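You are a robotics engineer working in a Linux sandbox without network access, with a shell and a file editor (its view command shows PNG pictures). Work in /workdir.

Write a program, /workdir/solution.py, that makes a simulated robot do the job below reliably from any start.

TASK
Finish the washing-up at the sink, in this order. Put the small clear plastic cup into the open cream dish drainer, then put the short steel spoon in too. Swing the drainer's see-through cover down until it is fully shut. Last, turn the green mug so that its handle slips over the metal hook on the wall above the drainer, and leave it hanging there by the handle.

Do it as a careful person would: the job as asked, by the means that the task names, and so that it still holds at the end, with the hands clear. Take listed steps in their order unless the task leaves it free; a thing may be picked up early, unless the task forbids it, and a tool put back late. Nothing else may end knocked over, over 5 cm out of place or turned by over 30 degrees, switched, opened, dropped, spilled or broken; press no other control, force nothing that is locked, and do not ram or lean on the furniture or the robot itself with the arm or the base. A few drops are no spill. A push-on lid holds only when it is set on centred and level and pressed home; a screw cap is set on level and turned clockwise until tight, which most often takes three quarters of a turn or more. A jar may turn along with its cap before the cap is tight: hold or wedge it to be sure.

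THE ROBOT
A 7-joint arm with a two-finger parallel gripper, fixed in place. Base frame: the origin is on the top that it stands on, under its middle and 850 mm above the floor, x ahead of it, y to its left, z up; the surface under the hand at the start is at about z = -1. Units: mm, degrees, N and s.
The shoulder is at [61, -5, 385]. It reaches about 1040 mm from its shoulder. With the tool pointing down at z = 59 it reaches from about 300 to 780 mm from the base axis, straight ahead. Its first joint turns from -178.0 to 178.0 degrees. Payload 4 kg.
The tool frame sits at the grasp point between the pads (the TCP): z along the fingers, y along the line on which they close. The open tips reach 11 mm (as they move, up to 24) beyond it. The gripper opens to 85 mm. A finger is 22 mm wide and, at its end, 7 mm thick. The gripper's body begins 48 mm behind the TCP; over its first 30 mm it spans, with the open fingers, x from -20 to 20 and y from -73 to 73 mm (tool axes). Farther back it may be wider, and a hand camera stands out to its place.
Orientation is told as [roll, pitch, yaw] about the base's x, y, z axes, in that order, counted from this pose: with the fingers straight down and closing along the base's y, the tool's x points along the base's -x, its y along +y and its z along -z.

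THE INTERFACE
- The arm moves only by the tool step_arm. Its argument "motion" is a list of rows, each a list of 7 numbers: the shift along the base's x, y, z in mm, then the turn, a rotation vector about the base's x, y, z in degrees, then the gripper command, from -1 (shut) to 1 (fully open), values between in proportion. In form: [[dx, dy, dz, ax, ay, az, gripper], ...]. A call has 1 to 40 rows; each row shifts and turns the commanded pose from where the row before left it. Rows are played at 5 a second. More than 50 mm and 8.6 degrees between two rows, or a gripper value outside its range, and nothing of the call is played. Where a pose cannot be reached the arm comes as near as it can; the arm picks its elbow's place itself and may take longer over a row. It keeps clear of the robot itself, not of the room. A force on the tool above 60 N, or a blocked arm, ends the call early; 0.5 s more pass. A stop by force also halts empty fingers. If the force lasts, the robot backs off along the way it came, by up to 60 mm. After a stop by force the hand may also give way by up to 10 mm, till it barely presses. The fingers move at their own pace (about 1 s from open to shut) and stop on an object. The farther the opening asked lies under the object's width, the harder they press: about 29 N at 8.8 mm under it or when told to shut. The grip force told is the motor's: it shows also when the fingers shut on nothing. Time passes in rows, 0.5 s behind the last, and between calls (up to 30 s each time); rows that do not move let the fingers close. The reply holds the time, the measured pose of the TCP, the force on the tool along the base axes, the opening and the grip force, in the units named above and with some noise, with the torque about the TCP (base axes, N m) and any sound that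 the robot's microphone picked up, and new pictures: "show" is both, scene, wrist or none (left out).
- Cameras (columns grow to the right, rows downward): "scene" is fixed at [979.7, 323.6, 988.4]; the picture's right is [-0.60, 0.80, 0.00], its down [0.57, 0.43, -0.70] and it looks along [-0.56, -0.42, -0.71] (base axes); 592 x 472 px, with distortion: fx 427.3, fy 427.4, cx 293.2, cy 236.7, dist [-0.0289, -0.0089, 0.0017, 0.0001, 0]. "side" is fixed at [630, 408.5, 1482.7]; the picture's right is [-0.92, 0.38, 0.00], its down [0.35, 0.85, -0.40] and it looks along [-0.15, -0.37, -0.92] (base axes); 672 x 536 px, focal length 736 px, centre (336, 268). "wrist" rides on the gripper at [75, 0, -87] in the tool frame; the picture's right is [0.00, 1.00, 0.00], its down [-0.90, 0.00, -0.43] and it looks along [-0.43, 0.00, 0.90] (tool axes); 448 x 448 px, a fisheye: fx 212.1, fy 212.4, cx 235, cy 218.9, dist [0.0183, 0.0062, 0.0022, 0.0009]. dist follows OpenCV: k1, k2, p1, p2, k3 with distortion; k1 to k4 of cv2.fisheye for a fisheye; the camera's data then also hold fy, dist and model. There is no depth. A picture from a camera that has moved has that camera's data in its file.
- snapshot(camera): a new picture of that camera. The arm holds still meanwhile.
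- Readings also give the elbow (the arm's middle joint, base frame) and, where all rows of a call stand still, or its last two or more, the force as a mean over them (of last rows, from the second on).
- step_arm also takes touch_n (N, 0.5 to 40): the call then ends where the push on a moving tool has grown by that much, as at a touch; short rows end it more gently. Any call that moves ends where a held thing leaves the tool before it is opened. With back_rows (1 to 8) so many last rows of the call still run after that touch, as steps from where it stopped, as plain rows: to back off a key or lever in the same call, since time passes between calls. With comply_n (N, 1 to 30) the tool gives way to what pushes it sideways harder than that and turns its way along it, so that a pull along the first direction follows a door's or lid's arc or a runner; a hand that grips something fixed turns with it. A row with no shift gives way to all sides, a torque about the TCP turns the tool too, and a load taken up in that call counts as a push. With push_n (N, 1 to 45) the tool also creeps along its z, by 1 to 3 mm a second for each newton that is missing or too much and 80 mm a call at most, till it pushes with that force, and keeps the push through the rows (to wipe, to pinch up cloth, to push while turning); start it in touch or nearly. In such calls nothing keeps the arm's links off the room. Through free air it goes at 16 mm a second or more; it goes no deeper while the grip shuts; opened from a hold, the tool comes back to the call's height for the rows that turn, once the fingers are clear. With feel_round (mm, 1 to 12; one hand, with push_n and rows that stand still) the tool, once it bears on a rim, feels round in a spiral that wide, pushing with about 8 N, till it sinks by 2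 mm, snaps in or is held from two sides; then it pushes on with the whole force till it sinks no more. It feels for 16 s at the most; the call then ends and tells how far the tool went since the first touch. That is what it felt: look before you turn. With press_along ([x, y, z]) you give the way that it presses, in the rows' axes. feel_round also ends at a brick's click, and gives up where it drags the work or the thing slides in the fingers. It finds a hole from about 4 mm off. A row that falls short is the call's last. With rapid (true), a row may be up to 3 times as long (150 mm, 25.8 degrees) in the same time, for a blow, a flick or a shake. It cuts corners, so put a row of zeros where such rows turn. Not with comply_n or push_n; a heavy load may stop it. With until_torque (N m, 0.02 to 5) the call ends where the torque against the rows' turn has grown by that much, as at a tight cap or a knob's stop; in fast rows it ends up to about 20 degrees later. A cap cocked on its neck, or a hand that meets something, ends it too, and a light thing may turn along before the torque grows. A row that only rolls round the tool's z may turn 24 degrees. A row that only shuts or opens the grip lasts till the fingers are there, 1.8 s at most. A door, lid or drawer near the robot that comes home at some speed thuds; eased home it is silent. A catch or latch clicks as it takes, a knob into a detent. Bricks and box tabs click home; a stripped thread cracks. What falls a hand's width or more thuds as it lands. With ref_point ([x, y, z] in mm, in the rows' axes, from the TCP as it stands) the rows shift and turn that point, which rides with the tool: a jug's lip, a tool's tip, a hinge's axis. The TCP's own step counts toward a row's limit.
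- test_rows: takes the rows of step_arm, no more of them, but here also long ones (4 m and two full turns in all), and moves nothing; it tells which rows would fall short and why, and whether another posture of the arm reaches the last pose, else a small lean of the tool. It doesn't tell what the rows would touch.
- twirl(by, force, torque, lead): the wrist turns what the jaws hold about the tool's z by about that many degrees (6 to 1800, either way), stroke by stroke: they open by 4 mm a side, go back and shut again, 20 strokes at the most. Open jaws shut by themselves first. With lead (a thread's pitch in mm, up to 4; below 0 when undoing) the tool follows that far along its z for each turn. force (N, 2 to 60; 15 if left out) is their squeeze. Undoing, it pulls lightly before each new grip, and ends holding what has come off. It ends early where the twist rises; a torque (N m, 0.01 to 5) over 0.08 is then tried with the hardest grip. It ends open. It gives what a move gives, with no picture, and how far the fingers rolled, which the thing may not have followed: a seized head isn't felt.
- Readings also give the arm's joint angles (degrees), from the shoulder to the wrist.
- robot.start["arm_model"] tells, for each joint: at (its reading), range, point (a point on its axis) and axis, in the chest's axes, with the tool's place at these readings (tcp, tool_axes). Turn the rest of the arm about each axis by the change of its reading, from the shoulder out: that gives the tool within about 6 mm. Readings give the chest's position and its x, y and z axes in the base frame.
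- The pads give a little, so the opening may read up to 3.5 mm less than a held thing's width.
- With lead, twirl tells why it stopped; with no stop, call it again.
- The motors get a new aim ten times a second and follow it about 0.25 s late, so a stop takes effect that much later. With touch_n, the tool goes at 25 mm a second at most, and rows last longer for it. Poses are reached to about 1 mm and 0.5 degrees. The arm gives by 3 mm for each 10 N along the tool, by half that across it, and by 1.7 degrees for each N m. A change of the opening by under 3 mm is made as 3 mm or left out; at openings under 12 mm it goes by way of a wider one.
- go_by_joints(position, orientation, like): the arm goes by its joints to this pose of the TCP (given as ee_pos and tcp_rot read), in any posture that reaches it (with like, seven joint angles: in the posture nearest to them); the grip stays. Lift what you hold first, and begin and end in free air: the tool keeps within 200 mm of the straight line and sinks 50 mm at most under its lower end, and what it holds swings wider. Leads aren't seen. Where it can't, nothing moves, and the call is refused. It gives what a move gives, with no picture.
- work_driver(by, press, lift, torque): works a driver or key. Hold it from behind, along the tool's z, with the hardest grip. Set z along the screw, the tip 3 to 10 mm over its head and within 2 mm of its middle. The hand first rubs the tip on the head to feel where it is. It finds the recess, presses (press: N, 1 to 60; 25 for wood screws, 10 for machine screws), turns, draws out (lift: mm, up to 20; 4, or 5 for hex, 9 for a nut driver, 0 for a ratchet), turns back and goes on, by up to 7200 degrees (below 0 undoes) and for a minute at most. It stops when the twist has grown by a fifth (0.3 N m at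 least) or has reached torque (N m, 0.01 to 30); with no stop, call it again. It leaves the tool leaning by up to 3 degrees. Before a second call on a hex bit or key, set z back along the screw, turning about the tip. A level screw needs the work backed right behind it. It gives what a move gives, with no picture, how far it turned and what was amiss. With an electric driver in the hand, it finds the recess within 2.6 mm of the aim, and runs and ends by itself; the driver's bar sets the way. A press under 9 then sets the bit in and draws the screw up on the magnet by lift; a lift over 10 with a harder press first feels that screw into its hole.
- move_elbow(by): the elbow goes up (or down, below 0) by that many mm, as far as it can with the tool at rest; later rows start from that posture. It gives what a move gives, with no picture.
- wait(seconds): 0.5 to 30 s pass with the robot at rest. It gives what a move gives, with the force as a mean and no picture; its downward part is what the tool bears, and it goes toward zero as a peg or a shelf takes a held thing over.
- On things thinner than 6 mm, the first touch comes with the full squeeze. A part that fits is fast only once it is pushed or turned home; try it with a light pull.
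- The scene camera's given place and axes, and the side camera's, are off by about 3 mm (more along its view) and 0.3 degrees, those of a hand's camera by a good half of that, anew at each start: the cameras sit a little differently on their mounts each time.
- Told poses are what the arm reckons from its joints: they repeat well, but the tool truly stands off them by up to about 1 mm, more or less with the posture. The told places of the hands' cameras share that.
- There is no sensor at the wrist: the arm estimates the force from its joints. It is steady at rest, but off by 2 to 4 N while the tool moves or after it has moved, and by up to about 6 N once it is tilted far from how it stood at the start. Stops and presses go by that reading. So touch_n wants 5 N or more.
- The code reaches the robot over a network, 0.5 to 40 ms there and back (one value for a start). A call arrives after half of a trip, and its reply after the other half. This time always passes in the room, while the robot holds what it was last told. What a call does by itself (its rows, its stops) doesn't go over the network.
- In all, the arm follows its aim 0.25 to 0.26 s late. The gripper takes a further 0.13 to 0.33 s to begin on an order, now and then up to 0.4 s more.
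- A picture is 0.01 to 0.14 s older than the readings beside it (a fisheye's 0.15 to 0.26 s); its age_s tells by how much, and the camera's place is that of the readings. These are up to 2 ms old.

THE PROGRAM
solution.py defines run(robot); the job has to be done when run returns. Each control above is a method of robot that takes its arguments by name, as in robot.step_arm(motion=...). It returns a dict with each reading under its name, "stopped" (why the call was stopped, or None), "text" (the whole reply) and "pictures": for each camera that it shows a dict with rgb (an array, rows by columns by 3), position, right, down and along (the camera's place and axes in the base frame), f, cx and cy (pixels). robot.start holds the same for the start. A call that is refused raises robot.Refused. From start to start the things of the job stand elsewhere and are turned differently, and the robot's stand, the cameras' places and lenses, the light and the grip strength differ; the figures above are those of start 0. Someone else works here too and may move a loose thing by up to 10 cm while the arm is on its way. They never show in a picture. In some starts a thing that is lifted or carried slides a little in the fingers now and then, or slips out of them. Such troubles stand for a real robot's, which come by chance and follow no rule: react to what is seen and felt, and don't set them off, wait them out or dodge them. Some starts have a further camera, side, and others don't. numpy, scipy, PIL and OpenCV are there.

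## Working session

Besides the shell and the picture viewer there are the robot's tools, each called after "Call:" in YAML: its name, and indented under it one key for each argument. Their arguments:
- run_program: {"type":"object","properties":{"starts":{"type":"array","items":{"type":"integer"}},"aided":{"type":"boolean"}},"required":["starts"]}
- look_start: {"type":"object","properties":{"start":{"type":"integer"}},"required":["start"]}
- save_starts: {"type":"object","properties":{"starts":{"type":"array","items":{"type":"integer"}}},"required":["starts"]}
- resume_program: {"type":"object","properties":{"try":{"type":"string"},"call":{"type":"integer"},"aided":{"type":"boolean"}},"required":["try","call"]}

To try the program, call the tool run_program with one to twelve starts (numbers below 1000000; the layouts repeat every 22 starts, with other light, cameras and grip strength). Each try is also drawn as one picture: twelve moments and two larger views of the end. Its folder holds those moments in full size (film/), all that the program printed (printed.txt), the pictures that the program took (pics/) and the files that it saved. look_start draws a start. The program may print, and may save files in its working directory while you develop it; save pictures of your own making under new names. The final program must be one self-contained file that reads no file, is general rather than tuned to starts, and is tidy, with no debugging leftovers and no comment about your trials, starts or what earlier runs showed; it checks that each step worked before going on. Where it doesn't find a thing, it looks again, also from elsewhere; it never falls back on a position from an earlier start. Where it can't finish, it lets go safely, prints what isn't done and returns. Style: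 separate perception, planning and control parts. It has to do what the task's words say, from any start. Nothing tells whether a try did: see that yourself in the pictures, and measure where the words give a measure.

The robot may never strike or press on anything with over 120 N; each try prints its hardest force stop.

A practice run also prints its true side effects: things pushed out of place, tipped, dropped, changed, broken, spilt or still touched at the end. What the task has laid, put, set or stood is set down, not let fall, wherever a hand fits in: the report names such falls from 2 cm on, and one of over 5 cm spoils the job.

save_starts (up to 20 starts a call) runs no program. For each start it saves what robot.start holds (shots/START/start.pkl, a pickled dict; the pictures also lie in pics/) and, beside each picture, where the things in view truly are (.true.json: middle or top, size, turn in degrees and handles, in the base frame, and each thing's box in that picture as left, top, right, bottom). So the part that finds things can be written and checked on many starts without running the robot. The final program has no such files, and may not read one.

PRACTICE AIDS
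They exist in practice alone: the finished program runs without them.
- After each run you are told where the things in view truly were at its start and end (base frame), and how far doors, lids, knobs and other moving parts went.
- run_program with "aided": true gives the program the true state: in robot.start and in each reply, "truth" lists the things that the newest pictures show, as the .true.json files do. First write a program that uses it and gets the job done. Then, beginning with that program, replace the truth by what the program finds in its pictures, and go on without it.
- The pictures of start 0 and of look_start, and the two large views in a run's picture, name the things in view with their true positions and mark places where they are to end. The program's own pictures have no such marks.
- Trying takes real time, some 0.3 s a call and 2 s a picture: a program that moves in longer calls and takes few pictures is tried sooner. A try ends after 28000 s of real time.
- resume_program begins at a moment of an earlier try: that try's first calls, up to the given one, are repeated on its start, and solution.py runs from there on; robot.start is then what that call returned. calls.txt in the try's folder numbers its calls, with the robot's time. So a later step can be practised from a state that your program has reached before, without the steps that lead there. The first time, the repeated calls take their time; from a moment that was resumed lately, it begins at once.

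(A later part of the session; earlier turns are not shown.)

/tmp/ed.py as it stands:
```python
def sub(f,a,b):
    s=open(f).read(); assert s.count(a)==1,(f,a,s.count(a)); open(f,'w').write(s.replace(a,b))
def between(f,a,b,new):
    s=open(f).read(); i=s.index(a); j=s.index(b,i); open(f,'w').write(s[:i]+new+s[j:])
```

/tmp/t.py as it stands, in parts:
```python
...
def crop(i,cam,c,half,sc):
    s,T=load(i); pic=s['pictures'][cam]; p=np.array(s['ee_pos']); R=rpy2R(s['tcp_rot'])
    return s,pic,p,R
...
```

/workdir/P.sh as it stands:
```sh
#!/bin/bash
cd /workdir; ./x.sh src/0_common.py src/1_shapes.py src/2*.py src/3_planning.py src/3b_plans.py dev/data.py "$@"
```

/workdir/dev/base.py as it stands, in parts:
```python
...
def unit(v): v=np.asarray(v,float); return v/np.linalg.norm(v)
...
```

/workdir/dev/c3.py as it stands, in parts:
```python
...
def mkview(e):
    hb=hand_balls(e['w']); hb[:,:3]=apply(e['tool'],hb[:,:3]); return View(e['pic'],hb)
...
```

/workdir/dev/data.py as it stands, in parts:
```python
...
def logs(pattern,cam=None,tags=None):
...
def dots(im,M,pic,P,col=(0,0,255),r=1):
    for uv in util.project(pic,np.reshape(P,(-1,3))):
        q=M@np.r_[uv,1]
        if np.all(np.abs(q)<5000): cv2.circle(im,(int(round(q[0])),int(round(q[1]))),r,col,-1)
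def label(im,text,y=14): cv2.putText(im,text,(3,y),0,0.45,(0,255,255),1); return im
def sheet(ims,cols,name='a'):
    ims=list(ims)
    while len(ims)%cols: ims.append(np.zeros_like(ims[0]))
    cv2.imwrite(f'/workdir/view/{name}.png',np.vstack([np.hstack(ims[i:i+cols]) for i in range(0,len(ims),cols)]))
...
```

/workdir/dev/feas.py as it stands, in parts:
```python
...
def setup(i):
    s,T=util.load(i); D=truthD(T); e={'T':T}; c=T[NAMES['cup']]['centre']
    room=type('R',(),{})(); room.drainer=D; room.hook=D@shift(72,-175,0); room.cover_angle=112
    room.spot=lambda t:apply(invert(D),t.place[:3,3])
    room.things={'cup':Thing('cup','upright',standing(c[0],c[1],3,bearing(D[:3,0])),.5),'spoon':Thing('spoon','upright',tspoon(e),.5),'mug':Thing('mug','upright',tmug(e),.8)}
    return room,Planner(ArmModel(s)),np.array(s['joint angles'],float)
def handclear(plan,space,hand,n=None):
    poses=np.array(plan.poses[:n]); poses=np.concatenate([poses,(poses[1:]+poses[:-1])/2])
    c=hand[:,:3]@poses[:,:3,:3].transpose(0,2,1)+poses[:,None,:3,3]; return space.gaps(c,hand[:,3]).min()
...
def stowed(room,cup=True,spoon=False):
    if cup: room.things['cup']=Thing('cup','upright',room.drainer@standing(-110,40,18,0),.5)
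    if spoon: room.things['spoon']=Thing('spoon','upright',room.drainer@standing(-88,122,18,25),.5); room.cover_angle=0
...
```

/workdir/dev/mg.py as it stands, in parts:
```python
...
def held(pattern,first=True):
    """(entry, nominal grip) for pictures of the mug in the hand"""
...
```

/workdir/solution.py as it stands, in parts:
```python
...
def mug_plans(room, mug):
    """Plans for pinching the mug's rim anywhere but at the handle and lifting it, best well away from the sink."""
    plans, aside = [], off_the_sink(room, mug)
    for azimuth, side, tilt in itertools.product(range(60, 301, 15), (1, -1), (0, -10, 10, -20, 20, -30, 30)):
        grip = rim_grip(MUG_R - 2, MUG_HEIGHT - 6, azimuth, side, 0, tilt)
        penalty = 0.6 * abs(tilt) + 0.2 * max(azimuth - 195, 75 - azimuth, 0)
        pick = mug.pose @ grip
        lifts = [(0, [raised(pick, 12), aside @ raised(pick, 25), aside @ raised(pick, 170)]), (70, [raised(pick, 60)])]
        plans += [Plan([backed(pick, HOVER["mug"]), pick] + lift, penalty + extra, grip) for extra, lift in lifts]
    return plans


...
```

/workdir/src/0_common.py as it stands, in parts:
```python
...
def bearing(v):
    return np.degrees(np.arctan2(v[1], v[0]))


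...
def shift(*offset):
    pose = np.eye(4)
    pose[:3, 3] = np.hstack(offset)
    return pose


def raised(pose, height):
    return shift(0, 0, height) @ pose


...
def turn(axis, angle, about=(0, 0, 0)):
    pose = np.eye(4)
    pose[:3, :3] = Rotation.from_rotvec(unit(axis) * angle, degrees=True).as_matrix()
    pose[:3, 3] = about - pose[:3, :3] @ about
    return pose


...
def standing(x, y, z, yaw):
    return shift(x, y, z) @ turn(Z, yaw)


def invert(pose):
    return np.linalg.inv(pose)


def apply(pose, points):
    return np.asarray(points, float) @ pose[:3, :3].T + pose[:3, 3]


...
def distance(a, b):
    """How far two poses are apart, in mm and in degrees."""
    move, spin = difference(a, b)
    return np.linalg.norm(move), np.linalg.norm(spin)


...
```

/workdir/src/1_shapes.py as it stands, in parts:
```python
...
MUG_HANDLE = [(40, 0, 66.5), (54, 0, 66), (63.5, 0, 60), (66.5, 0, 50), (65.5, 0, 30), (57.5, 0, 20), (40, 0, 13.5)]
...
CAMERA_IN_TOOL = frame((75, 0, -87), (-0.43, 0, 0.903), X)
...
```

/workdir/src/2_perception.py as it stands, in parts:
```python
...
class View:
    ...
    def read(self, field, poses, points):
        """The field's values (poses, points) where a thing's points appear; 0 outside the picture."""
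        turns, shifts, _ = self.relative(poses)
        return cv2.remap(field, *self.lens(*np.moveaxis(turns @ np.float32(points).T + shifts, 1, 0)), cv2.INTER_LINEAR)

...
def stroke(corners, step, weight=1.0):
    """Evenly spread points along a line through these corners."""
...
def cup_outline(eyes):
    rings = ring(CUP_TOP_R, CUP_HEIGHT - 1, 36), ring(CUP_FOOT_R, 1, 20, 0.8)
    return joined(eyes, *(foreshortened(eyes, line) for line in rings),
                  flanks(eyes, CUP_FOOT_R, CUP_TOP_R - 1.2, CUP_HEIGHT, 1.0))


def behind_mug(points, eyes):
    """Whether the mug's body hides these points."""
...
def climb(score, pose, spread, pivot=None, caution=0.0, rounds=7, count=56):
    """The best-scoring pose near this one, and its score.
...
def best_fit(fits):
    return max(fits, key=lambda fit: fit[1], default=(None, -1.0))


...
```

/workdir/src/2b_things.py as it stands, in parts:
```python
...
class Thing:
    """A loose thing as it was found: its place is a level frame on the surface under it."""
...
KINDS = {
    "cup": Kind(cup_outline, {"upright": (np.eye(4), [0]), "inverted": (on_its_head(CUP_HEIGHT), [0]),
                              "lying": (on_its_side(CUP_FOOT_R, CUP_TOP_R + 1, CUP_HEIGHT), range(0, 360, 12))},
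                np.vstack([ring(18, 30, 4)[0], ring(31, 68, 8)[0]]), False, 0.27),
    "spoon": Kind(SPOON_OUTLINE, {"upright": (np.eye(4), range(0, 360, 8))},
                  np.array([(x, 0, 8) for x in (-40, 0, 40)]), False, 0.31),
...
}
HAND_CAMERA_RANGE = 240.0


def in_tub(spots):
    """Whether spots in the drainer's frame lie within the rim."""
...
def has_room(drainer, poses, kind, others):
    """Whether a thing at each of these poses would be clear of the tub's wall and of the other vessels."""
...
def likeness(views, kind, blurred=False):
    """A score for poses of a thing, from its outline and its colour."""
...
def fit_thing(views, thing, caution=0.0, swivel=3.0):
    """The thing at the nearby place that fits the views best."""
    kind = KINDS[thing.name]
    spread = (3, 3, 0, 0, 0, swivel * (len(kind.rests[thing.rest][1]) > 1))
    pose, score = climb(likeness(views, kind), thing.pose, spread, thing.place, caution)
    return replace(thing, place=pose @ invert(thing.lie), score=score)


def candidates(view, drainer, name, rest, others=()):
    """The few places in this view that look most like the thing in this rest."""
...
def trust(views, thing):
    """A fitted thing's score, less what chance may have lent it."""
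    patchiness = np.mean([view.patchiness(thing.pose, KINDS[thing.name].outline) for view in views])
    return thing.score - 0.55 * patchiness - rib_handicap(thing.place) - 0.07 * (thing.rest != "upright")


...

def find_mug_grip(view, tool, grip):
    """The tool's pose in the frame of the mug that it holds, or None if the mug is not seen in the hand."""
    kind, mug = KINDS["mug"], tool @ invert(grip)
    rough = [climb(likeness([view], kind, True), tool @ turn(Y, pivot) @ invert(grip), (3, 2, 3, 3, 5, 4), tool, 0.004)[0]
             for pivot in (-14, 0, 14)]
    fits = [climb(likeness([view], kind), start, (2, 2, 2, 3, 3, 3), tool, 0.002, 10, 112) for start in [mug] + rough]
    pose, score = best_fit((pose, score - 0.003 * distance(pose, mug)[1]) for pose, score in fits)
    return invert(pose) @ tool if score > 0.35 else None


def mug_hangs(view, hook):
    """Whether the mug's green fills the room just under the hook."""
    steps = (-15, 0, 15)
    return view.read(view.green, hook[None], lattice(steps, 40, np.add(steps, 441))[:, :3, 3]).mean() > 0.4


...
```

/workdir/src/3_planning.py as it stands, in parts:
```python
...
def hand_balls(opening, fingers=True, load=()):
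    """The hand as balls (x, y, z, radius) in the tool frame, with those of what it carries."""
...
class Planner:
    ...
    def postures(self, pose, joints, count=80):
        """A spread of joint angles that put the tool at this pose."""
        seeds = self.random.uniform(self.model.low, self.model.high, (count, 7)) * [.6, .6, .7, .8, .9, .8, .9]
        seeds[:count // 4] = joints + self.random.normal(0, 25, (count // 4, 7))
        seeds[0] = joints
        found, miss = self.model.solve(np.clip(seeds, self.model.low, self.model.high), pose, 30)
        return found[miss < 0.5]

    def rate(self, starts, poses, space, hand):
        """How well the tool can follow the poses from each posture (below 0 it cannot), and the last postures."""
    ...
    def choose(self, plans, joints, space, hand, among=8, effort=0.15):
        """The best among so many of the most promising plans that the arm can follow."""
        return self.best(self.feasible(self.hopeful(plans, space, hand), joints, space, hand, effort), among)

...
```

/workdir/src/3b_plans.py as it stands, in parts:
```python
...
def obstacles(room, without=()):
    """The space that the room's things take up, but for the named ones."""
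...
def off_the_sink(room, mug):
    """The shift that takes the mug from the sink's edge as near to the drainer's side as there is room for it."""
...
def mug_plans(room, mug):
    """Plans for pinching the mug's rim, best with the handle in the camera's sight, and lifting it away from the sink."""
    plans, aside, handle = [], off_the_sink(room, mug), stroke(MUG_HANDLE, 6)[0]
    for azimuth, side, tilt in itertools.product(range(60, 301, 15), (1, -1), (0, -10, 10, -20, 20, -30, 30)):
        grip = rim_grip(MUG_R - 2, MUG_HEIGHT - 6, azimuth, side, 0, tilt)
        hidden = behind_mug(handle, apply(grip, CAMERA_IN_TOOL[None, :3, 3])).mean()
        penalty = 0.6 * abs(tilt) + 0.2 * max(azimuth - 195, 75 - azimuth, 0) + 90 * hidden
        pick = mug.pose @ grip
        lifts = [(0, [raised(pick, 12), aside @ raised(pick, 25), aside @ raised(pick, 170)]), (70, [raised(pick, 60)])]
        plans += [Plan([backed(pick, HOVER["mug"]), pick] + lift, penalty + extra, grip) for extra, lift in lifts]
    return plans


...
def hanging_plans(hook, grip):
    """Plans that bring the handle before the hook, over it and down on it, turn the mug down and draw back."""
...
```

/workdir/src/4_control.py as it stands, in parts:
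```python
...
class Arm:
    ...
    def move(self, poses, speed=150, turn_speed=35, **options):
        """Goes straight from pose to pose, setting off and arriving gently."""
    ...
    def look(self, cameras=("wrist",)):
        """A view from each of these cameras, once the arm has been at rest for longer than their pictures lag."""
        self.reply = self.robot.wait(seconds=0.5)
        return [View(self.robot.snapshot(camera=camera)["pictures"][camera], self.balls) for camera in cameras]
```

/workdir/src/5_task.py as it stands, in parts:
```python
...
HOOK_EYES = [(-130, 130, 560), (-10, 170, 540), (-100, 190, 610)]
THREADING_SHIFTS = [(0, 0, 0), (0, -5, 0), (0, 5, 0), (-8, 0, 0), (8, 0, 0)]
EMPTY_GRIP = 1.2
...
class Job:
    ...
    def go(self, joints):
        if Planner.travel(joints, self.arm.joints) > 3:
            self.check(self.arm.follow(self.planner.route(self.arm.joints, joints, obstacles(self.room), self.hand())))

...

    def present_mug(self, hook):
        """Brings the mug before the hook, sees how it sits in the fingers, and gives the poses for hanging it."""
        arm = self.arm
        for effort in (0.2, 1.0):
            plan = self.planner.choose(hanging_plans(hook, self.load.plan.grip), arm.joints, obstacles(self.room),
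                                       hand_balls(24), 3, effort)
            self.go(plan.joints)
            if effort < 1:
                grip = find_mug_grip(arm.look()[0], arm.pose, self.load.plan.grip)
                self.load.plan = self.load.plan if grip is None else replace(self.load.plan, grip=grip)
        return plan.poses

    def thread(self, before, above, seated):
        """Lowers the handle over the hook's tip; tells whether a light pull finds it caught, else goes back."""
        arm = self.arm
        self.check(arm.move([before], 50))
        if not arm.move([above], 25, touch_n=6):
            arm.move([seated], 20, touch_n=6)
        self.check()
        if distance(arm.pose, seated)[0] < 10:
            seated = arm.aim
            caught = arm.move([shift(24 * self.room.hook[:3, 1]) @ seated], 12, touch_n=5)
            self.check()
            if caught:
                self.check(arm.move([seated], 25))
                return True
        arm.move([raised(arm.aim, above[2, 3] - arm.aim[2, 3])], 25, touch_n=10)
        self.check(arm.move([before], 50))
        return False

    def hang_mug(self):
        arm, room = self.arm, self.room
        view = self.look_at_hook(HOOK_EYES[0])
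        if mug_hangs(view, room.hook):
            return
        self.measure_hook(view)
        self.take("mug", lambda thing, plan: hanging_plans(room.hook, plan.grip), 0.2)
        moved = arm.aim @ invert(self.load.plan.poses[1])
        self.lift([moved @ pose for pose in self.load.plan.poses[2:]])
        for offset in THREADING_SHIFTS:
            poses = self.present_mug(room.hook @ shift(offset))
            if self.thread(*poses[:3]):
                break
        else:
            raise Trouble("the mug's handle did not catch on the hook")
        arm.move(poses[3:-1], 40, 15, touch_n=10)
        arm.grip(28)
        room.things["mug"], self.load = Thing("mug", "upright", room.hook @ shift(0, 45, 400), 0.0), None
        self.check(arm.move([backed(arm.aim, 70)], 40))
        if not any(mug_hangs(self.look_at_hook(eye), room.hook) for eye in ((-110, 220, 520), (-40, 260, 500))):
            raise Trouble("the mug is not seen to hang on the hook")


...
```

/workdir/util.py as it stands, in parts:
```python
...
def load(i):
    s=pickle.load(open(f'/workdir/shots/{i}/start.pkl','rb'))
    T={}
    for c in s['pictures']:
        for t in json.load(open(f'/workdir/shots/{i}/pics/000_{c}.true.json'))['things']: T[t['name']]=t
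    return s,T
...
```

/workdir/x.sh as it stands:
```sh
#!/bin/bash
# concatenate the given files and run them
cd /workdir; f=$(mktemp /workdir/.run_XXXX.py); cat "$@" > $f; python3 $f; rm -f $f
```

```bash
cd /workdir && cat > /tmp/a.py <<'E'
room,P,q=setup(7); stowed(room,True,True); m=room.things['mug']; space=obstacles(room,['mug']); hand=hand_balls(34)
print(np.linalg.norm(m.place[:2,3]))
for p in mug_plans(room,m):
    g=p.grip
    if p.penalty>85 or len(p.poses)<5: continue
    side=np.sign(g[:3,0]@np.cross(Z,unit(g[:3,3]*[1,1,0]))); tilt=np.degrees(np.arcsin(g[:3,2]@np.cross(Z,unit(g[:3,3]*[1,1,0]))))
    c=handclear(p,space,hand)
    if c<=0: continue
    st=P.postures(p.poses[0],q); r=P.rate(st,p.poses,space,hand)[0].max() if len(st) else -99
    hp=hanging_plans(room.hook,g); hc=max(handclear(h,space,hand) for h in hp)
    try: s=P.choose(hp,q,space,hand,2,0).score if r>0 else 0
    except Impasse: s=-1
    if r>-30: print('az %.0f side %d tilt %.0f pen %.0f clear %.0f rate %.0f hangclear %.0f hang %.0f'%(bearing(g[:3,3])%360,side,tilt,p.penalty,c,r,hc,s))
E
./P.sh dev/feas.py /tmp/a.py
```

```text
777.4426282288213
az 60 side 1 tilt 0 pen 51 clear 4 rate -12 hangclear 25 hang 0
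az 88 side 1 tilt 10 pen 66 clear 6 rate 233 hangclear 34 hang 305
az 103 side 1 tilt 10 pen 72 clear 16 rate 254 hangclear 38 hang 304
az 118 side 1 tilt 10 pen 72 clear 17 rate -16 hangclear 42 hang 0
az 116 side 1 tilt 20 pen 66 clear 22 rate 247 hangclear 38 hang 299
az 118 side -1 tilt 10 pen 6 clear 6 rate -13 hangclear 26 hang 0
az 131 side 1 tilt 20 pen 66 clear 18 rate -22 hangclear 41 hang 0
az 129 side 1 tilt 30 pen 66 clear 23 rate -11 hangclear 35 hang 0
az 131 side -1 tilt 20 pen 12 clear 9 rate -16 hangclear 29 hang 0
az 184 side 1 tilt -20 pen 24 clear 41 rate -6 hangclear 30 hang 0
az 186 side 1 tilt -30 pen 30 clear 38 rate 285 hangclear 6 hang -1
az 184 side -1 tilt -20 pen 54 clear 34 rate -5 hangclear 48 hang 0
az 186 side -1 tilt -30 pen 60 clear 38 rate 285 hangclear 39 hang 250
az 197 side 1 tilt -10 pen 6 clear 25 rate -12 hangclear 22 hang 0
az 199 side 1 tilt -20 pen 12 clear 13 rate 278 hangclear 5 hang 237
az 201 side 1 tilt -30 pen 18 clear 3 rate 245 hangclear -22 hang -1
az 197 side -1 tilt -10 pen 60 clear 16 rate -12 hangclear 48 hang 0
az 199 side -1 tilt -20 pen 60 clear 33 rate 291 hangclear 37 hang 259
az 201 side -1 tilt -30 pen 66 clear 21 rate 278 hangclear 13 hang -1
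az 212 side 1 tilt -10 pen 9 clear 6 rate 259 hangclear 4 hang 242
az 212 side -1 tilt -10 pen 75 clear 24 rate 286 hangclear 40 hang 293
az 214 side -1 tilt -20 pen 69 clear 18 rate 263 hangclear 20 hang 251
az 216 side -1 tilt -30 pen 69 clear 0 rate -10 hangclear -9 hang 0
az 227 side -1 tilt -10 pen 78 clear 20 rate 280 hangclear 28 hang 283
az 242 side -1 tilt -10 pen 81 clear 5 rate 232 hangclear 21 hang 288
az 285 side -1 tilt 0 pen 84 clear 7 rate 239 hangclear 12 hang 277
az 300 side -1 tilt 0 pen 69 clear 4 rate 221 hangclear 3 hang 260
```

```bash
cd /workdir && cat > /tmp/a.py <<'E'
H=list(held('0[12][07-9]_*')); V=[mkview(e) for e,g in H]
def fg(view, tool, grip):
    kind, mug = KINDS["mug"], tool @ invert(grip)
    fits = []
    for pivot in (0, -14, 14):
        pose = tool @ turn(Y, pivot) @ invert(grip)
        for blurred, spread in ((True, (3, 3, 3, 3, 3, 5)), (False, (2, 2, 2, 3, 3, 3))):
            pose, score = climb(likeness([view], kind, blurred), pose, spread, pose @ shift(70 * Z), 0.004, 10, 112)
        fits.append((pose, score - 0.003 * distance(pose, mug)[1]))
    pose, score = best_fit(fits)
    return invert(pose) @ tool if score > 0.35 else None
for (e,g),v in zip(H,V):
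    out=[]
    for F in (find_mug_grip,fg):
        f=F(v,e['tool'],g); d=invert(g)@f
        bar=apply(g@invert(f),(67,0,45))-(67,0,45)
        out+=['%.2f'%likeness([v],KINDS['mug'])((e['tool']@invert(f))[None])[0],d[:3,3].round(0),Rotation.from_matrix(d[:3,:3]).as_rotvec(degrees=True).round(0),'bar',bar.round(0),'|']
    eye=apply(g,CAMERA_IN_TOOL[:3,3]); print(e['id'][:15],'hid %.2f'%behind_mug(stroke(MUG_HANDLE,6)[0],eye[None]).mean(),*out)
E
./P.sh dev/mg.py /tmp/a.py | sed 's/  */ /g;s/\. / /g;s/\.\]/]/g'
```

```text
018_start32:17: hid 0.00 0.68 [ 1 1 -0] [-2 -2 -2] bar [-1 0 1] | 0.68 [ 0 1 -0] [-1 -2 -2] bar [-1 0 1] |
018_start33:16: hid 0.00 0.73 [ 0 -0 2] [ 2 0 -6] bar [ 2 -10 1] | 0.72 [1 1 2] [ 3 1 -6] bar [ 2 -10 -1] |
018_start36:17: hid 0.93 0.58 [-1 -2 1] [ 1 -2 -1] bar [-3 0 -2] | 0.58 [-1 -2 0] [ 1 -2 -1] bar [-3 0 -3] |
018_start37:19: hid 0.73 0.52 [5 2 2] [-1 -4 -2] bar [ 0 -5 -2] | 0.54 [8 1 4] [ 2 -2 -7] bar [ 1 -10 1] |
019_start40:13: hid 0.07 0.63 [-0 1 3] [ 1 -2 1] bar [0 1 4] | 0.63 [-0 1 3] [ 1 -2 1] bar [0 1 4] |
019_start41:13: hid 0.00 0.63 [0 0 2] [-2 -0 -4] bar [-3 -4 1] | 0.63 [2 1 2] [-1 -2 -3] bar [-3 -3 4] |
019_start42:18: hid 0.00 0.69 [ 4 -2 -6] [2 1 5] bar [-1 2 -6] | 0.69 [ 4 -2 -6] [2 1 5] bar [-1 2 -6] |
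019_start44:13: hid 0.00 0.66 [-1 1 2] [ 0 -2 1] bar [1 1 3] | 0.66 [-1 1 2] [ 0 -2 2] bar [1 1 3] |
019_start45:13: hid 0.00 0.64 [-2 0 -0] [-2 -0 -7] bar [-3 -8 -2] | 0.64 [-4 1 1] [-3 -0 -8] bar [-3 -8 -2] |
019_start46:13: hid 1.00 0.57 [-1 -1 1] [ 1 -0 -3] bar [-4 -2 -1] | 0.57 [-4 -3 0] [-1 -3 6] bar [-2 8 -2] |
019_start47:19: hid 1.00 0.57 [2 1 3] [-3 2 -1] bar [ 2 -4 1] | 0.57 [3 1 3] [-2 0 -1] bar [ 2 -4 0] |
019_start48:14: hid 0.00 0.74 [2 1 1] [-1 -3 7] bar [ 2 11 3] | 0.74 [2 1 1] [-1 -3 7] bar [ 2 11 3] |
019_start49:17: hid 0.00 0.64 [1 2 3] [ 2 -1 9] bar [ 3 15 5] | 0.64 [1 2 3] [ 2 -2 9] bar [ 3 15 5] |
019_start50:13: hid 0.00 0.83 [ 2 1 -1] [-2 -0 3] bar [-1 4 -3] | 0.83 [ 2 1 -1] [-2 -0 3] bar [-2 4 -3] |
019_start51:13: hid 0.73 0.63 [-0 1 -6] [-1 -3 -9] bar [ -2 -13 -12] | 0.63 [-5 3 -6] [ 1 1 -11] bar [ -3 -15 -7] |
020_start43:14: hid 0.00 0.72 [ 0 1 -0] [-1 1 -1] bar [-2 1 -3] | 0.70 [ 1 1 -0] [-1 -0 0] bar [-1 2 -1] |
020_start51:14: hid 0.73 0.60 [-2 2 -6] [-1 3 -9] bar [ -2 -15 -7] | 0.61 [-7 4 -7] [ 1 5 -12] bar [ -4 -17 -4] |
020_start51:23: hid 0.73 0.60 [-0 2 -6] [-1 0 -8] bar [ -1 -14 -9] | 0.61 [-5 4 -5] [ 1 2 -11] bar [ -3 -16 -4] |
020_start51:32: hid 0.73 0.63 [-2 2 -6] [ -0 -5 -10] bar [ -3 -12 -11] | 0.64 [-2 2 -6] [ -0 -5 -10] bar [ -3 -12 -11] |
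020_start51:41: hid 0.73 0.59 [ 1 2 -2] [-1 -1 -1] bar [-2 -3 -5] | 0.62 [-7 4 -6] [ 2 -0 -10] bar [ -5 -12 -5] |
020_start51:50: hid 0.73 0.59 [ 2 2 -2] [-1 -1 -2] bar [-2 -4 -5] | 0.61 [-2 3 -4] [-0 0 -3] bar [-3 -4 -4] |
```

```bash
cd /workdir && python3 - <<'E'
import sys; sys.path.insert(0,'/tmp')
from ed import *
between('src/2b_things.py','def find_mug_grip','def mug_hangs','''def hidden_handle(grip):
    """The share of the mug's handle that the hand's camera cannot see at this grip."""
    return behind_mug(stroke(MUG_HANDLE, 6)[0], apply(grip, CAMERA_IN_TOOL[None, :3, 3])).mean()


def find_mug_grip(view, tool, grip):
    """The tool's pose in the frame of the mug that it holds. What the picture cannot tell stays as in the planned grip."""
    swivel, fits = 4 * (hidden_handle(grip) < 0.5), []
    for pivot in (0, -14, 14):
        pose = tool @ turn(Y, pivot) @ invert(grip)
        for blurred, spread in ((True, (3, 3, 3, 3, 3, swivel)), (False, (2, 2, 2, 3, 3, swivel))):
            pose, score = climb(likeness([view], KINDS["mug"], blurred), pose, spread, pose @ shift(70 * Z), 0.004, 10, 112)
        fits.append((pose, score - 0.003 * distance(pose @ grip, tool)[1]))
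    pose, score = best_fit(fits)
    return invert(pose) @ tool if score > 0.35 else grip


''')
sub('src/2b_things.py','''}
HAND_CAMERA_RANGE = 240.0
''','''}

HAND_CAMERA_RANGE = 240.0
''')
sub('src/3b_plans.py','''    plans, aside, handle = [], off_the_sink(room, mug), stroke(MUG_HANDLE, 6)[0]
''','''    plans, aside = [], off_the_sink(room, mug)
''')
sub('src/3b_plans.py','''        hidden = behind_mug(handle, apply(grip, CAMERA_IN_TOOL[None, :3, 3])).mean()
        penalty = 0.6 * abs(tilt) + 0.2 * max(azimuth - 195, 75 - azimuth, 0) + 90 * hidden
''','''        penalty = 0.6 * abs(tilt) + 0.2 * max(azimuth - 195, 75 - azimuth, 0) + 90 * hidden_handle(grip)
''')
between('src/5_task.py','    def present_mug','    def thread','''    def present_mug(self, hook, grip, effort):
        """Brings the mug, held at this grip, before the hook and gives the poses for hanging it."""
        plan = self.planner.choose(hanging_plans(hook, grip), self.arm.joints, obstacles(self.room), hand_balls(24), 3, effort)
        self.go(plan.joints)
        return plan.poses

''')
sub('src/5_task.py','''        for offset in THREADING_SHIFTS:
            poses = self.present_mug(room.hook @ shift(offset))
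''','''        self.present_mug(room.hook, self.load.plan.grip, 0.2)
        for offset in THREADING_SHIFTS:
            grip = find_mug_grip(arm.look()[0], arm.pose, self.load.plan.grip)
            poses = self.present_mug(room.hook @ shift(offset), grip, 1.0)
''')
sub('src/5_task.py','''THREADING_SHIFTS = [(0, 0, 0), (0, -5, 0), (0, 5, 0), (-8, 0, 0), (8, 0, 0)]''',
 '''THREADING_SHIFTS = [(0, 0, 0), (0, 0, -12), (0, -6, 0), (0, 6, -5), (0, 0, 12), (-9, 0, -5), (9, 0, -5), (0, -4, -22)]''')
sub('src/5_task.py','''        arm.move(poses[3:-1], 40, 15, touch_n=10)
        arm.grip(28)
''','''        if not arm.move(poses[3:-1], 40, 15, touch_n=10):
            arm.move([raised(arm.aim, -12)], 12, touch_n=5)
        arm.grip(28)
''')
E
cat > /tmp/a.py <<'E'
H=list(held('0[12][07-9]_*')); V=[mkview(e) for e,g in H]
for (e,g),v in zip(H,V):
    f=find_mug_grip(v,e['tool'],g); d=invert(g)@f; bar=apply(g@invert(f),(67,0,45))-(67,0,45)
    print(e['id'][:15],'hid %.2f'%hidden_handle(g),'%.2f'%likeness([v],KINDS['mug'])((e['tool']@invert(f))[None])[0],d[:3,3].round(0),Rotation.from_matrix(d[:3,:3]).as_rotvec(degrees=True).round(0),'bar',bar.round(0))
E
./P.sh dev/mg.py /tmp/a.py | sed 's/  */ /g;s/\. / /g;s/\.\]/]/g' | awk '$3>0.5 || NR%3==0'; grep -h -A3 "hang_mug.thread.*touched" runs/019*/debug.txt | grep " hang_mug D" | head -12
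```

```text
018_start36:17: hid 0.93 0.56 [-1 -2 -2] [-0 -3 -0] bar [-3 1 -4]
018_start37:19: hid 0.73 0.52 [3 2 3] [ 1 -2 -0] bar [ 2 -2 0]
019_start41:13: hid 0.00 0.63 [2 1 3] [-2 -2 -3] bar [-3 -3 4]
019_start45:13: hid 0.00 0.65 [-4 1 1] [-4 -0 -9] bar [-3 -8 -2]
019_start46:13: hid 1.00 0.56 [-1 -2 1] [ 0 -2 -0] bar [-2 2 -1]
019_start47:19: hid 1.00 0.56 [3 1 3] [-2 0 0] bar [ 2 -3 0]
019_start48:14: hid 0.00 0.74 [2 1 1] [-1 -3 7] bar [ 2 11 3]
019_start51:13: hid 0.73 0.57 [ 4 1 -3] [-2 -2 -0] bar [-1 -3 -9]
020_start51:14: hid 0.73 0.57 [ 3 2 -4] [-3 2 -1] bar [-1 -5 -8]
020_start51:23: hid 0.73 0.56 [ 4 2 -4] [-3 1 -0] bar [-1 -5 -8]
020_start51:32: hid 0.73 0.57 [ 0 3 -3] [-1 -1 -0] bar [-4 -1 -6]
020_start51:41: hid 0.73 0.58 [ 1 2 -2] [-1 -1 -0] bar [-2 -2 -4]
020_start51:50: hid 0.73 0.59 [ 2 2 -2] [-1 -2 -0] bar [-2 -2 -4]
# 105 t204 step hang_mug D [ 18.7 -94.1 431.5] F [2.1, 0.4, 3.3] w 5.2 free
# 103 t207 step hang_mug D [ 58.9 -68.2 467.7] F [1.7, 0.8, 0.0] w 4.3 free
# 127 t263 step hang_mug D [ 61.8 -78.5 488.3] F [-1.2, -0.3, -1.4] w 7.1 free
# 104 t237 step hang_mug D [  15.7 -100.8  430.7] F [3.2, 2.4, 0.8] w 8.0 free
# 105 t230 step hang_mug D [ 55.5 -70.5 462.3] F [-2.9, -1.0, 2.4] w 2.8 free
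# 106 t225 step hang_mug D [ 59.3 -66.5 473.3] F [0.7, 5.9, 4.5] w 4.3 free
# 150 t342 step hang_mug D [  23.2 -112.9  426.3] F [7.0, 3.9, -0.5] w 4.3 free
# 102 t216 step hang_mug D [ 55.7 -68.6 468.7] F [3.6, 3.4, -0.1] w 2.9 free
# 125 t261 step hang_mug D [ 56.  -75.9 461.3] F [5.3, 4.3, 2.0] w 2.8 free
# 98 t205 step hang_mug D [ 45.8 -59.7 461.4] F [0.2, -0.4, 1.5] w 7.1 free
# 140 t285 step hang_mug D [  1.7 -97.3 436.7] F [3.1, -4.0, -1.0] w 3.5 free
```

```bash
cd /workdir && grep -v "choose\|drainer \[" runs/020_start47/debug.txt | sed -n 1,45p | cut -c1-170; cat > /tmp/a.py <<'E'
L=list(logs('020_start47','wrist')); ims=[]
for e in L[2:8]:
    im=np.ascontiguousarray(e['pic']['rgb'][...,::-1]); im=cv2.resize(im,None,fx=1.3,fy=1.3,interpolation=cv2.INTER_CUBIC); ims.append(label(im,e['id'][:40]))
sheet(ims,3)
E
./P.sh /tmp/a.py
```

```text
     find_open_cover 112.00 0.67 (0.0s)
     find_open_cover 111.50 0.87 (0.0s)
     find_hook [ 556.2 -395.2    2.8] 0.4 0.48 (0.2s)
     find_hook [ 548.6 -395.1   -2.6] 0.2 0.53 (0.2s)
     find_thing mug upright 0.61 [284.2  34.9   3. ] yaw -88 (0.7s)
     find_thing mug upright 0.63 [277.6  36.6   3. ] yaw -87 (0.2s)
     find_thing cup upright 0.27 [211.1 278.5   3. ] yaw -0 (0.2s)
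     find_thing cup upright 0.34 [201.4 273.9   3. ] yaw -0 (0.2s)
# 6 t15 pic 0 put_in:cup.take.locate.look_round.look_from w85.2
     find_thing mug None (0.5s)
     find_thing cup upright 0.35 [206.8 283.2   3. ] yaw 0 (0.1s)
# 14 t32 pic 1 put_in:cup.take w36.3
     track_thing upright 0.48 [205.8 278.9   3. ] yaw 0 (0.0s)
# 16 t35 step put_in:cup.take D [229.2 305.3  78.2] F [1.9, 2.1, -2.2] w 36.3 free
# 19 t43 step put_in:cup D [-60.1  70.7 229.3] F [1.3, 2.0, -0.7] w 0.0 ['stopped in row 17: the held thing left the tool; the commanded pose is now the m']
Mishap: the cup slipped out of the fingers
# 25 t55 pic 2 put_in:cup.take.locate.look_round.look_from w20.1
     find_thing mug None (0.0s)
     find_thing cup None (0.1s)
# 28 t60 pic 3 put_in:cup.take.locate.look_round.look_from w20.1
     find_thing mug None (0.0s)
     find_thing cup None (3.0s)
# 31 t67 pic 4 put_in:cup.take.locate.look_round.look_from w20.1
     find_thing mug None (0.0s)
     find_thing cup None (0.1s)
# 34 t71 pic 5 put_in:cup.take.locate.look_round.look_from w20.1
     find_thing mug None (0.0s)
     find_thing cup None (3.0s)
# 38 t80 pic 6 put_in:cup.take.locate.look_round.look_from w20.1
     find_thing mug None (0.0s)
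     find_thing cup None (0.1s)
# 39 go_by_joints REFUSED it found no way there; nothing moved [70.6, 38.2, 66.8, 142.7, 148.8, -31.0, 64.7] [268.1, -1.7, 175.1] [ 76.  36.  90. 140. 165. -59.  23.] [17
# 40 go_by_joints REFUSED it found no way there; nothing moved [70.6, 38.2, 66.8, 142.7, 148.8, -31.0, 64.7] [268.1, -1.7, 175.1] [ 76.  36.  89. 140. 164. -58.  24.] [17
# 41 go_by_joints REFUSED it found no way there; nothing moved [70.6, 38.2, 66.8, 142.7, 148.8, -31.0, 64.7] [268.1, -1.7, 175.1] [ 76.  36.  88. 140. 164. -57.  26.] [18
# 46 t89 pic 7 put_in:cup.take.locate.look_round.look_from w20.1
     find_thing mug None (0.0s)
     find_thing cup None (2.2s)
# 53 t104 pic 8 put_in:cup.take.locate.look_round.look_from w20.1
     find_thing mug None (0.0s)
     find_thing cup None (0.2s)
# 56 t109 pic 9 put_in:cup.take.locate.look_round.look_from w20.1
     find_thing mug None (0.0s)
     find_thing cup None (2.9s)
# 59 t118 pic 10 put_in:cup.take.locate.look_round.look_from w20.1
     find_thing mug None (0.3s)
```

View /workdir/view/a.png

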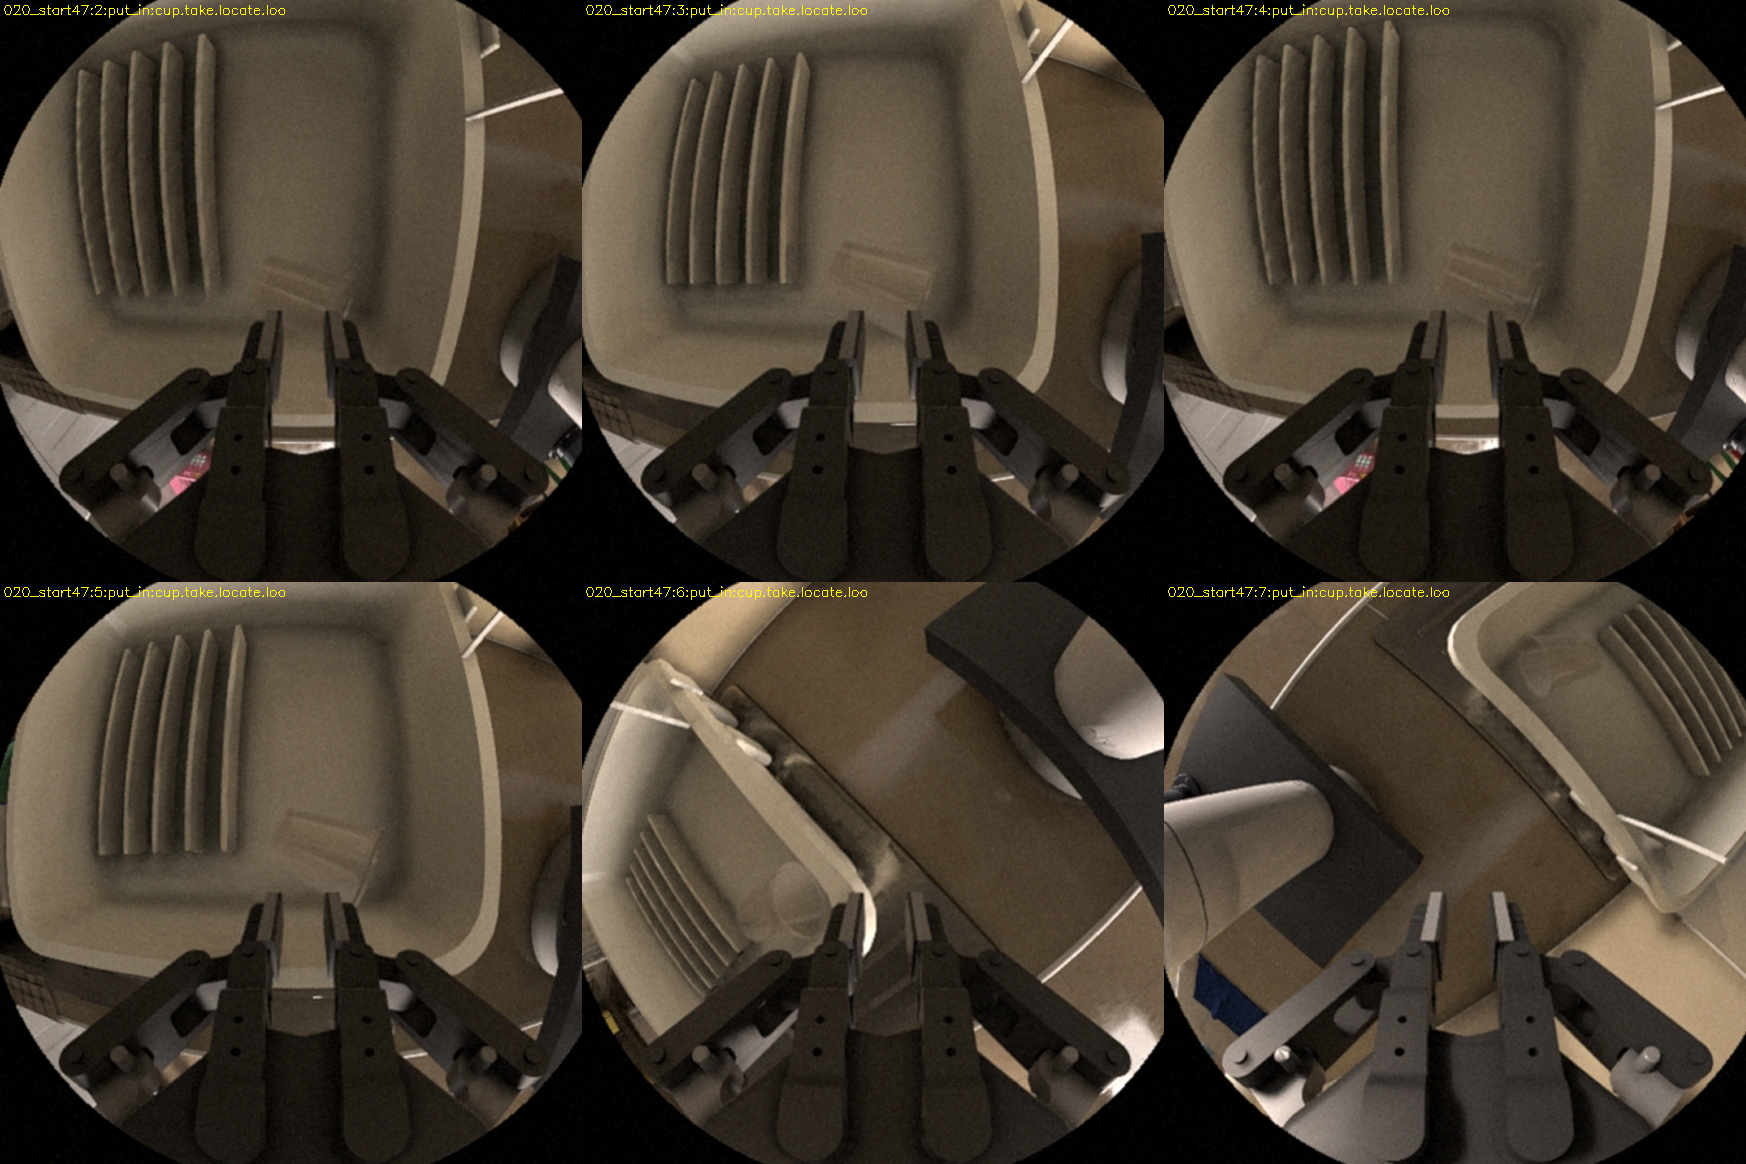

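```bash
cd /workdir && cat > /tmp/a.py <<'E'
L=list(logs('020_start47','wrist')); ims=[]
for a,b in ((2,3),(4,5)):
    vs=[mkview(L[a]),mkview(L[b])]; D=L[b]['drainer']
    for v in vs:
        for rest in ('lying','upright','inverted'):
            fs=[fit_thing(vs,t) for t in candidates(v,D,'cup',rest)]
            fs.sort(key=lambda t:-trust(vs,t))
            for t in fs[:2 if rest=='lying' else 1]: print(a,rest,apply(invert(D),t.place[:3,3]),'%.0f'%bearing((invert(D)@t.place)[:3,0]),'score %.2f trust %.2f'%(t.score,trust(vs,t)))
    t=max((fit_thing(vs,Thing('cup','lying',D@standing(u,v,18,y),0)) for u in (-95,-85) for v in (135,145,155) for y in (150,160,170)),key=lambda t:t.score)
    print('TRUE',apply(invert(D),t.place[:3,3]),'%.0f'%bearing((invert(D)@t.place)[:3,0]),'score %.2f trust %.2f'%(t.score,trust(vs,t)),[round(float(likeness([v],KINDS['cup'])(t.pose[None])[0]),2) for v in vs],has_room(D,t.pose[None],KINDS['cup'],[]),[v.read(v.clear,t.pose[None],KINDS['cup'].core).mean() for v in vs])
    for e,v in zip((L[a],L[b]),vs):
        im,M=crop(e['pic'],t.place[:3,3]+20*Z,60); im2=im.copy(); P=cup_outline(apply(invert(t.pose),v.eye)[None])[0][0]; dots(im2,M,e['pic'],apply(t.pose,P),(0,0,255),2)
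        ed=np.linalg.norm(v.edges[0][...,:2],axis=-1); im3=cv2.warpAffine(np.dstack([np.uint8(np.clip(ed*400,0,255))]*2+[np.uint8(255*(1-v.clear))]),M,(400,400))
        ims+=[np.vstack([im,im2,im3])]
sheet(ims,4)
E
./P.sh /tmp/a.py
```

```text
2 lying [-321.4  109.1    3. ] 11 score 0.18 trust 0.04
2 lying [-41.9 -50.9  18. ] 1 score 0.20 trust -0.01
2 upright [-64.6  -6.7  18. ] 0 score 0.10 trust 0.03
2 inverted [-317.4   49.2    3. ] 0 score 0.13 trust -0.01
2 lying [-79.5 158.7  18. ] 158 score 0.22 trust 0.03
2 lying [-54.5  88.8  18. ] -6 score 0.19 trust 0.02
2 upright [-83.   91.4  18. ] 0 score 0.10 trust 0.04
2 inverted [-44.8 -54.1  18. ] 0 score 0.12 trust -0.04
TRUE [-79.3 158.8  18. ] 158 score 0.22 trust 0.03 [0.2, 0.24] [ True] [np.float32(0.75), np.float32(0.9244792)]
4 lying [-49.4  85.7  18. ] -2 score 0.25 trust 0.05
4 lying [-46.9 -59.8  18. ] 10 score 0.22 trust 0.02
4 upright [-63.   83.7  18. ] -0 score 0.12 trust 0.06
4 inverted [-100.    88.9   18. ] -0 score 0.10 trust -0.02
4 lying [-88.1 146.3  18. ] 159 score 0.26 trust 0.06
4 lying [-49.4  85.7  18. ] -2 score 0.25 trust 0.05
4 upright [-63.   83.7  18. ] -0 score 0.12 trust 0.06
4 inverted [-68.3 148.3  18. ] -0 score 0.10 trust -0.03
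TRUE [-88.1 146.3  18. ] 159 score 0.26 trust 0.06 [0.23, 0.3] [ True] [np.float32(0.8333333), np.float32(0.9166667)]
```

View /workdir/view/a.png

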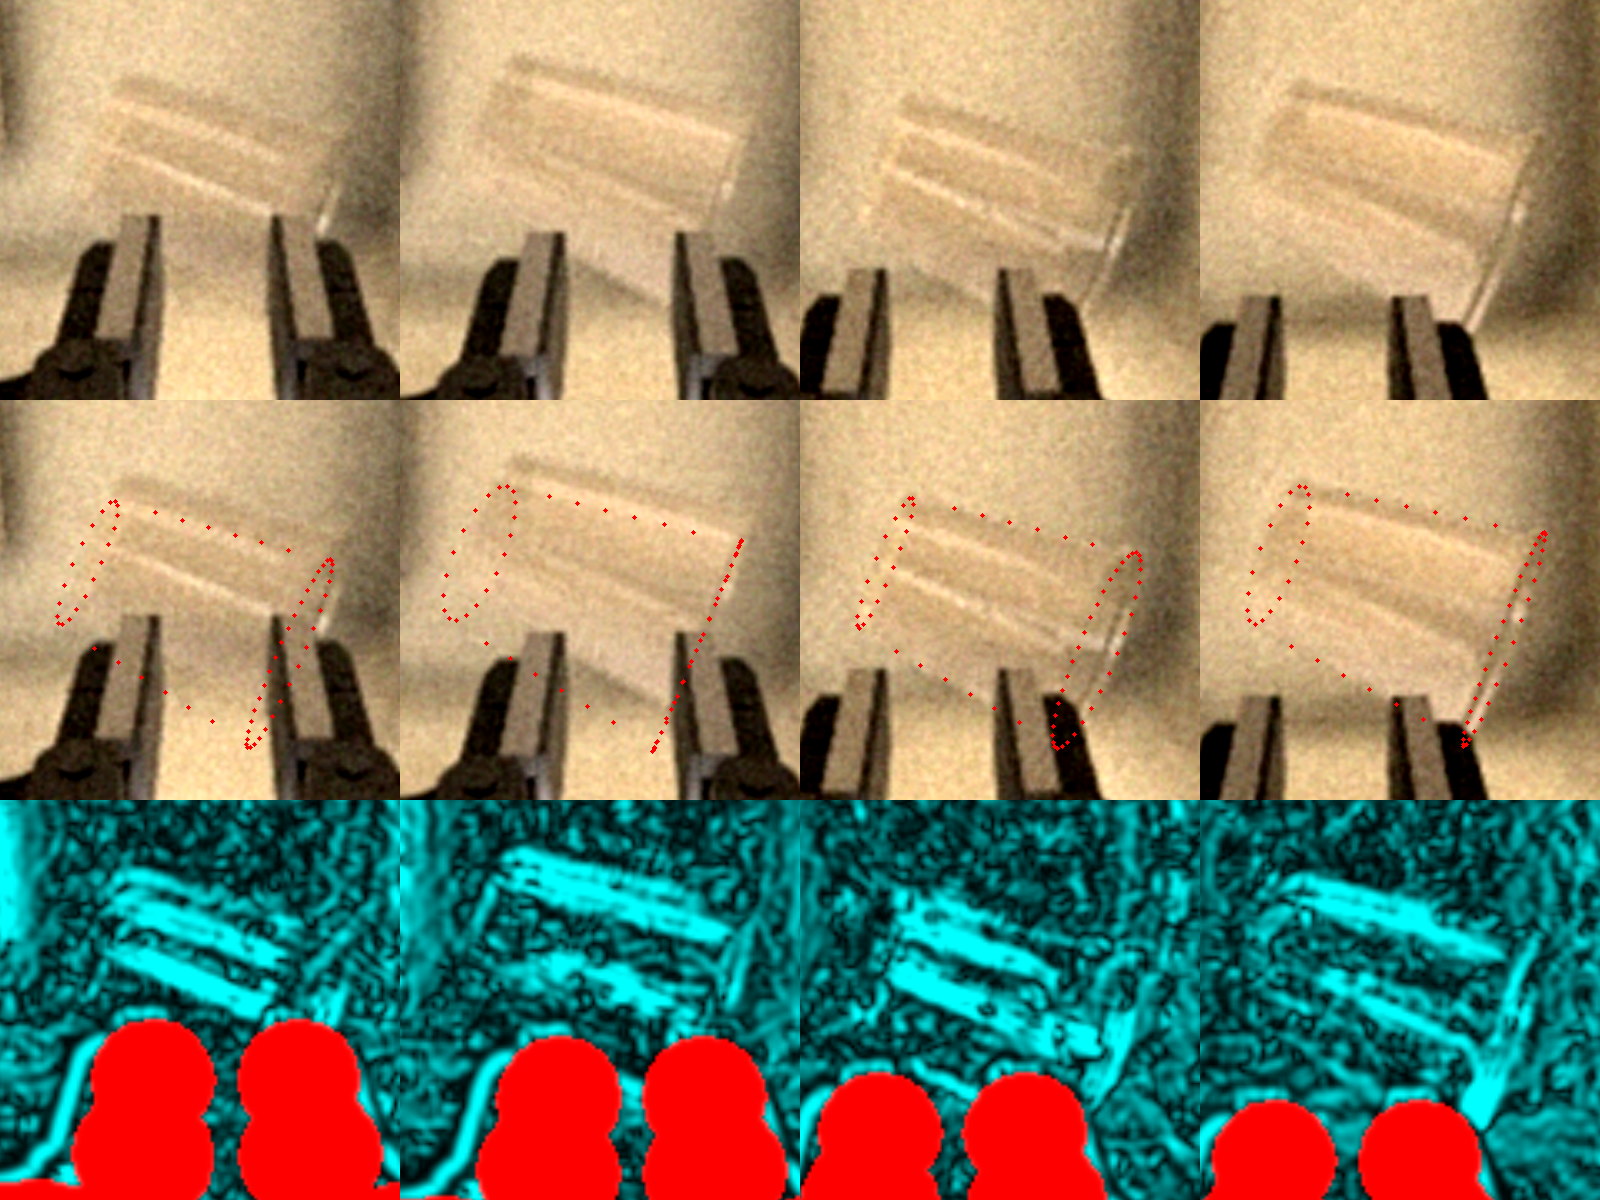

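```bash
cd /workdir && cat > /tmp/a.py <<'E'
ims=[]
sel=[list(logs('020_start47','wrist'))[5]]
for run in sorted(glob.glob('runs/019_*'))+['runs/018_start31','runs/018_start34','runs/018_start35']:
    L=[e for e in logs(run.split('/')[-1],'wrist') if e['tag']=='put_in:cup']
    if L: sel.append(L[-1])
for e in sel[:15]:
    D=e['drainer']; c=apply(D,(-88,146,48) if e is sel[0] else (-108,36,58))
    rgb=cv2.GaussianBlur(e['pic']['rgb'].astype(np.float32),(0,0),2); l=np.log(rgb+8)
    im,M=crop(e['pic'],c,110,230,False)
    out=[im]
    for f in (l[...,0]-l[...,1],l[...,2]-l[...,1]):
        f=cv2.warpAffine(f,M,(230,230)); f=f-np.median(f); out.append(cv2.applyColorMap(np.uint8(np.clip(128+f*1200,0,255)),cv2.COLORMAP_JET))
    ims.append(label(np.hstack(out),e['id'][:15]))
sheet(ims,3)
E
./P.sh /tmp/a.py
```

```text
(no output)
```

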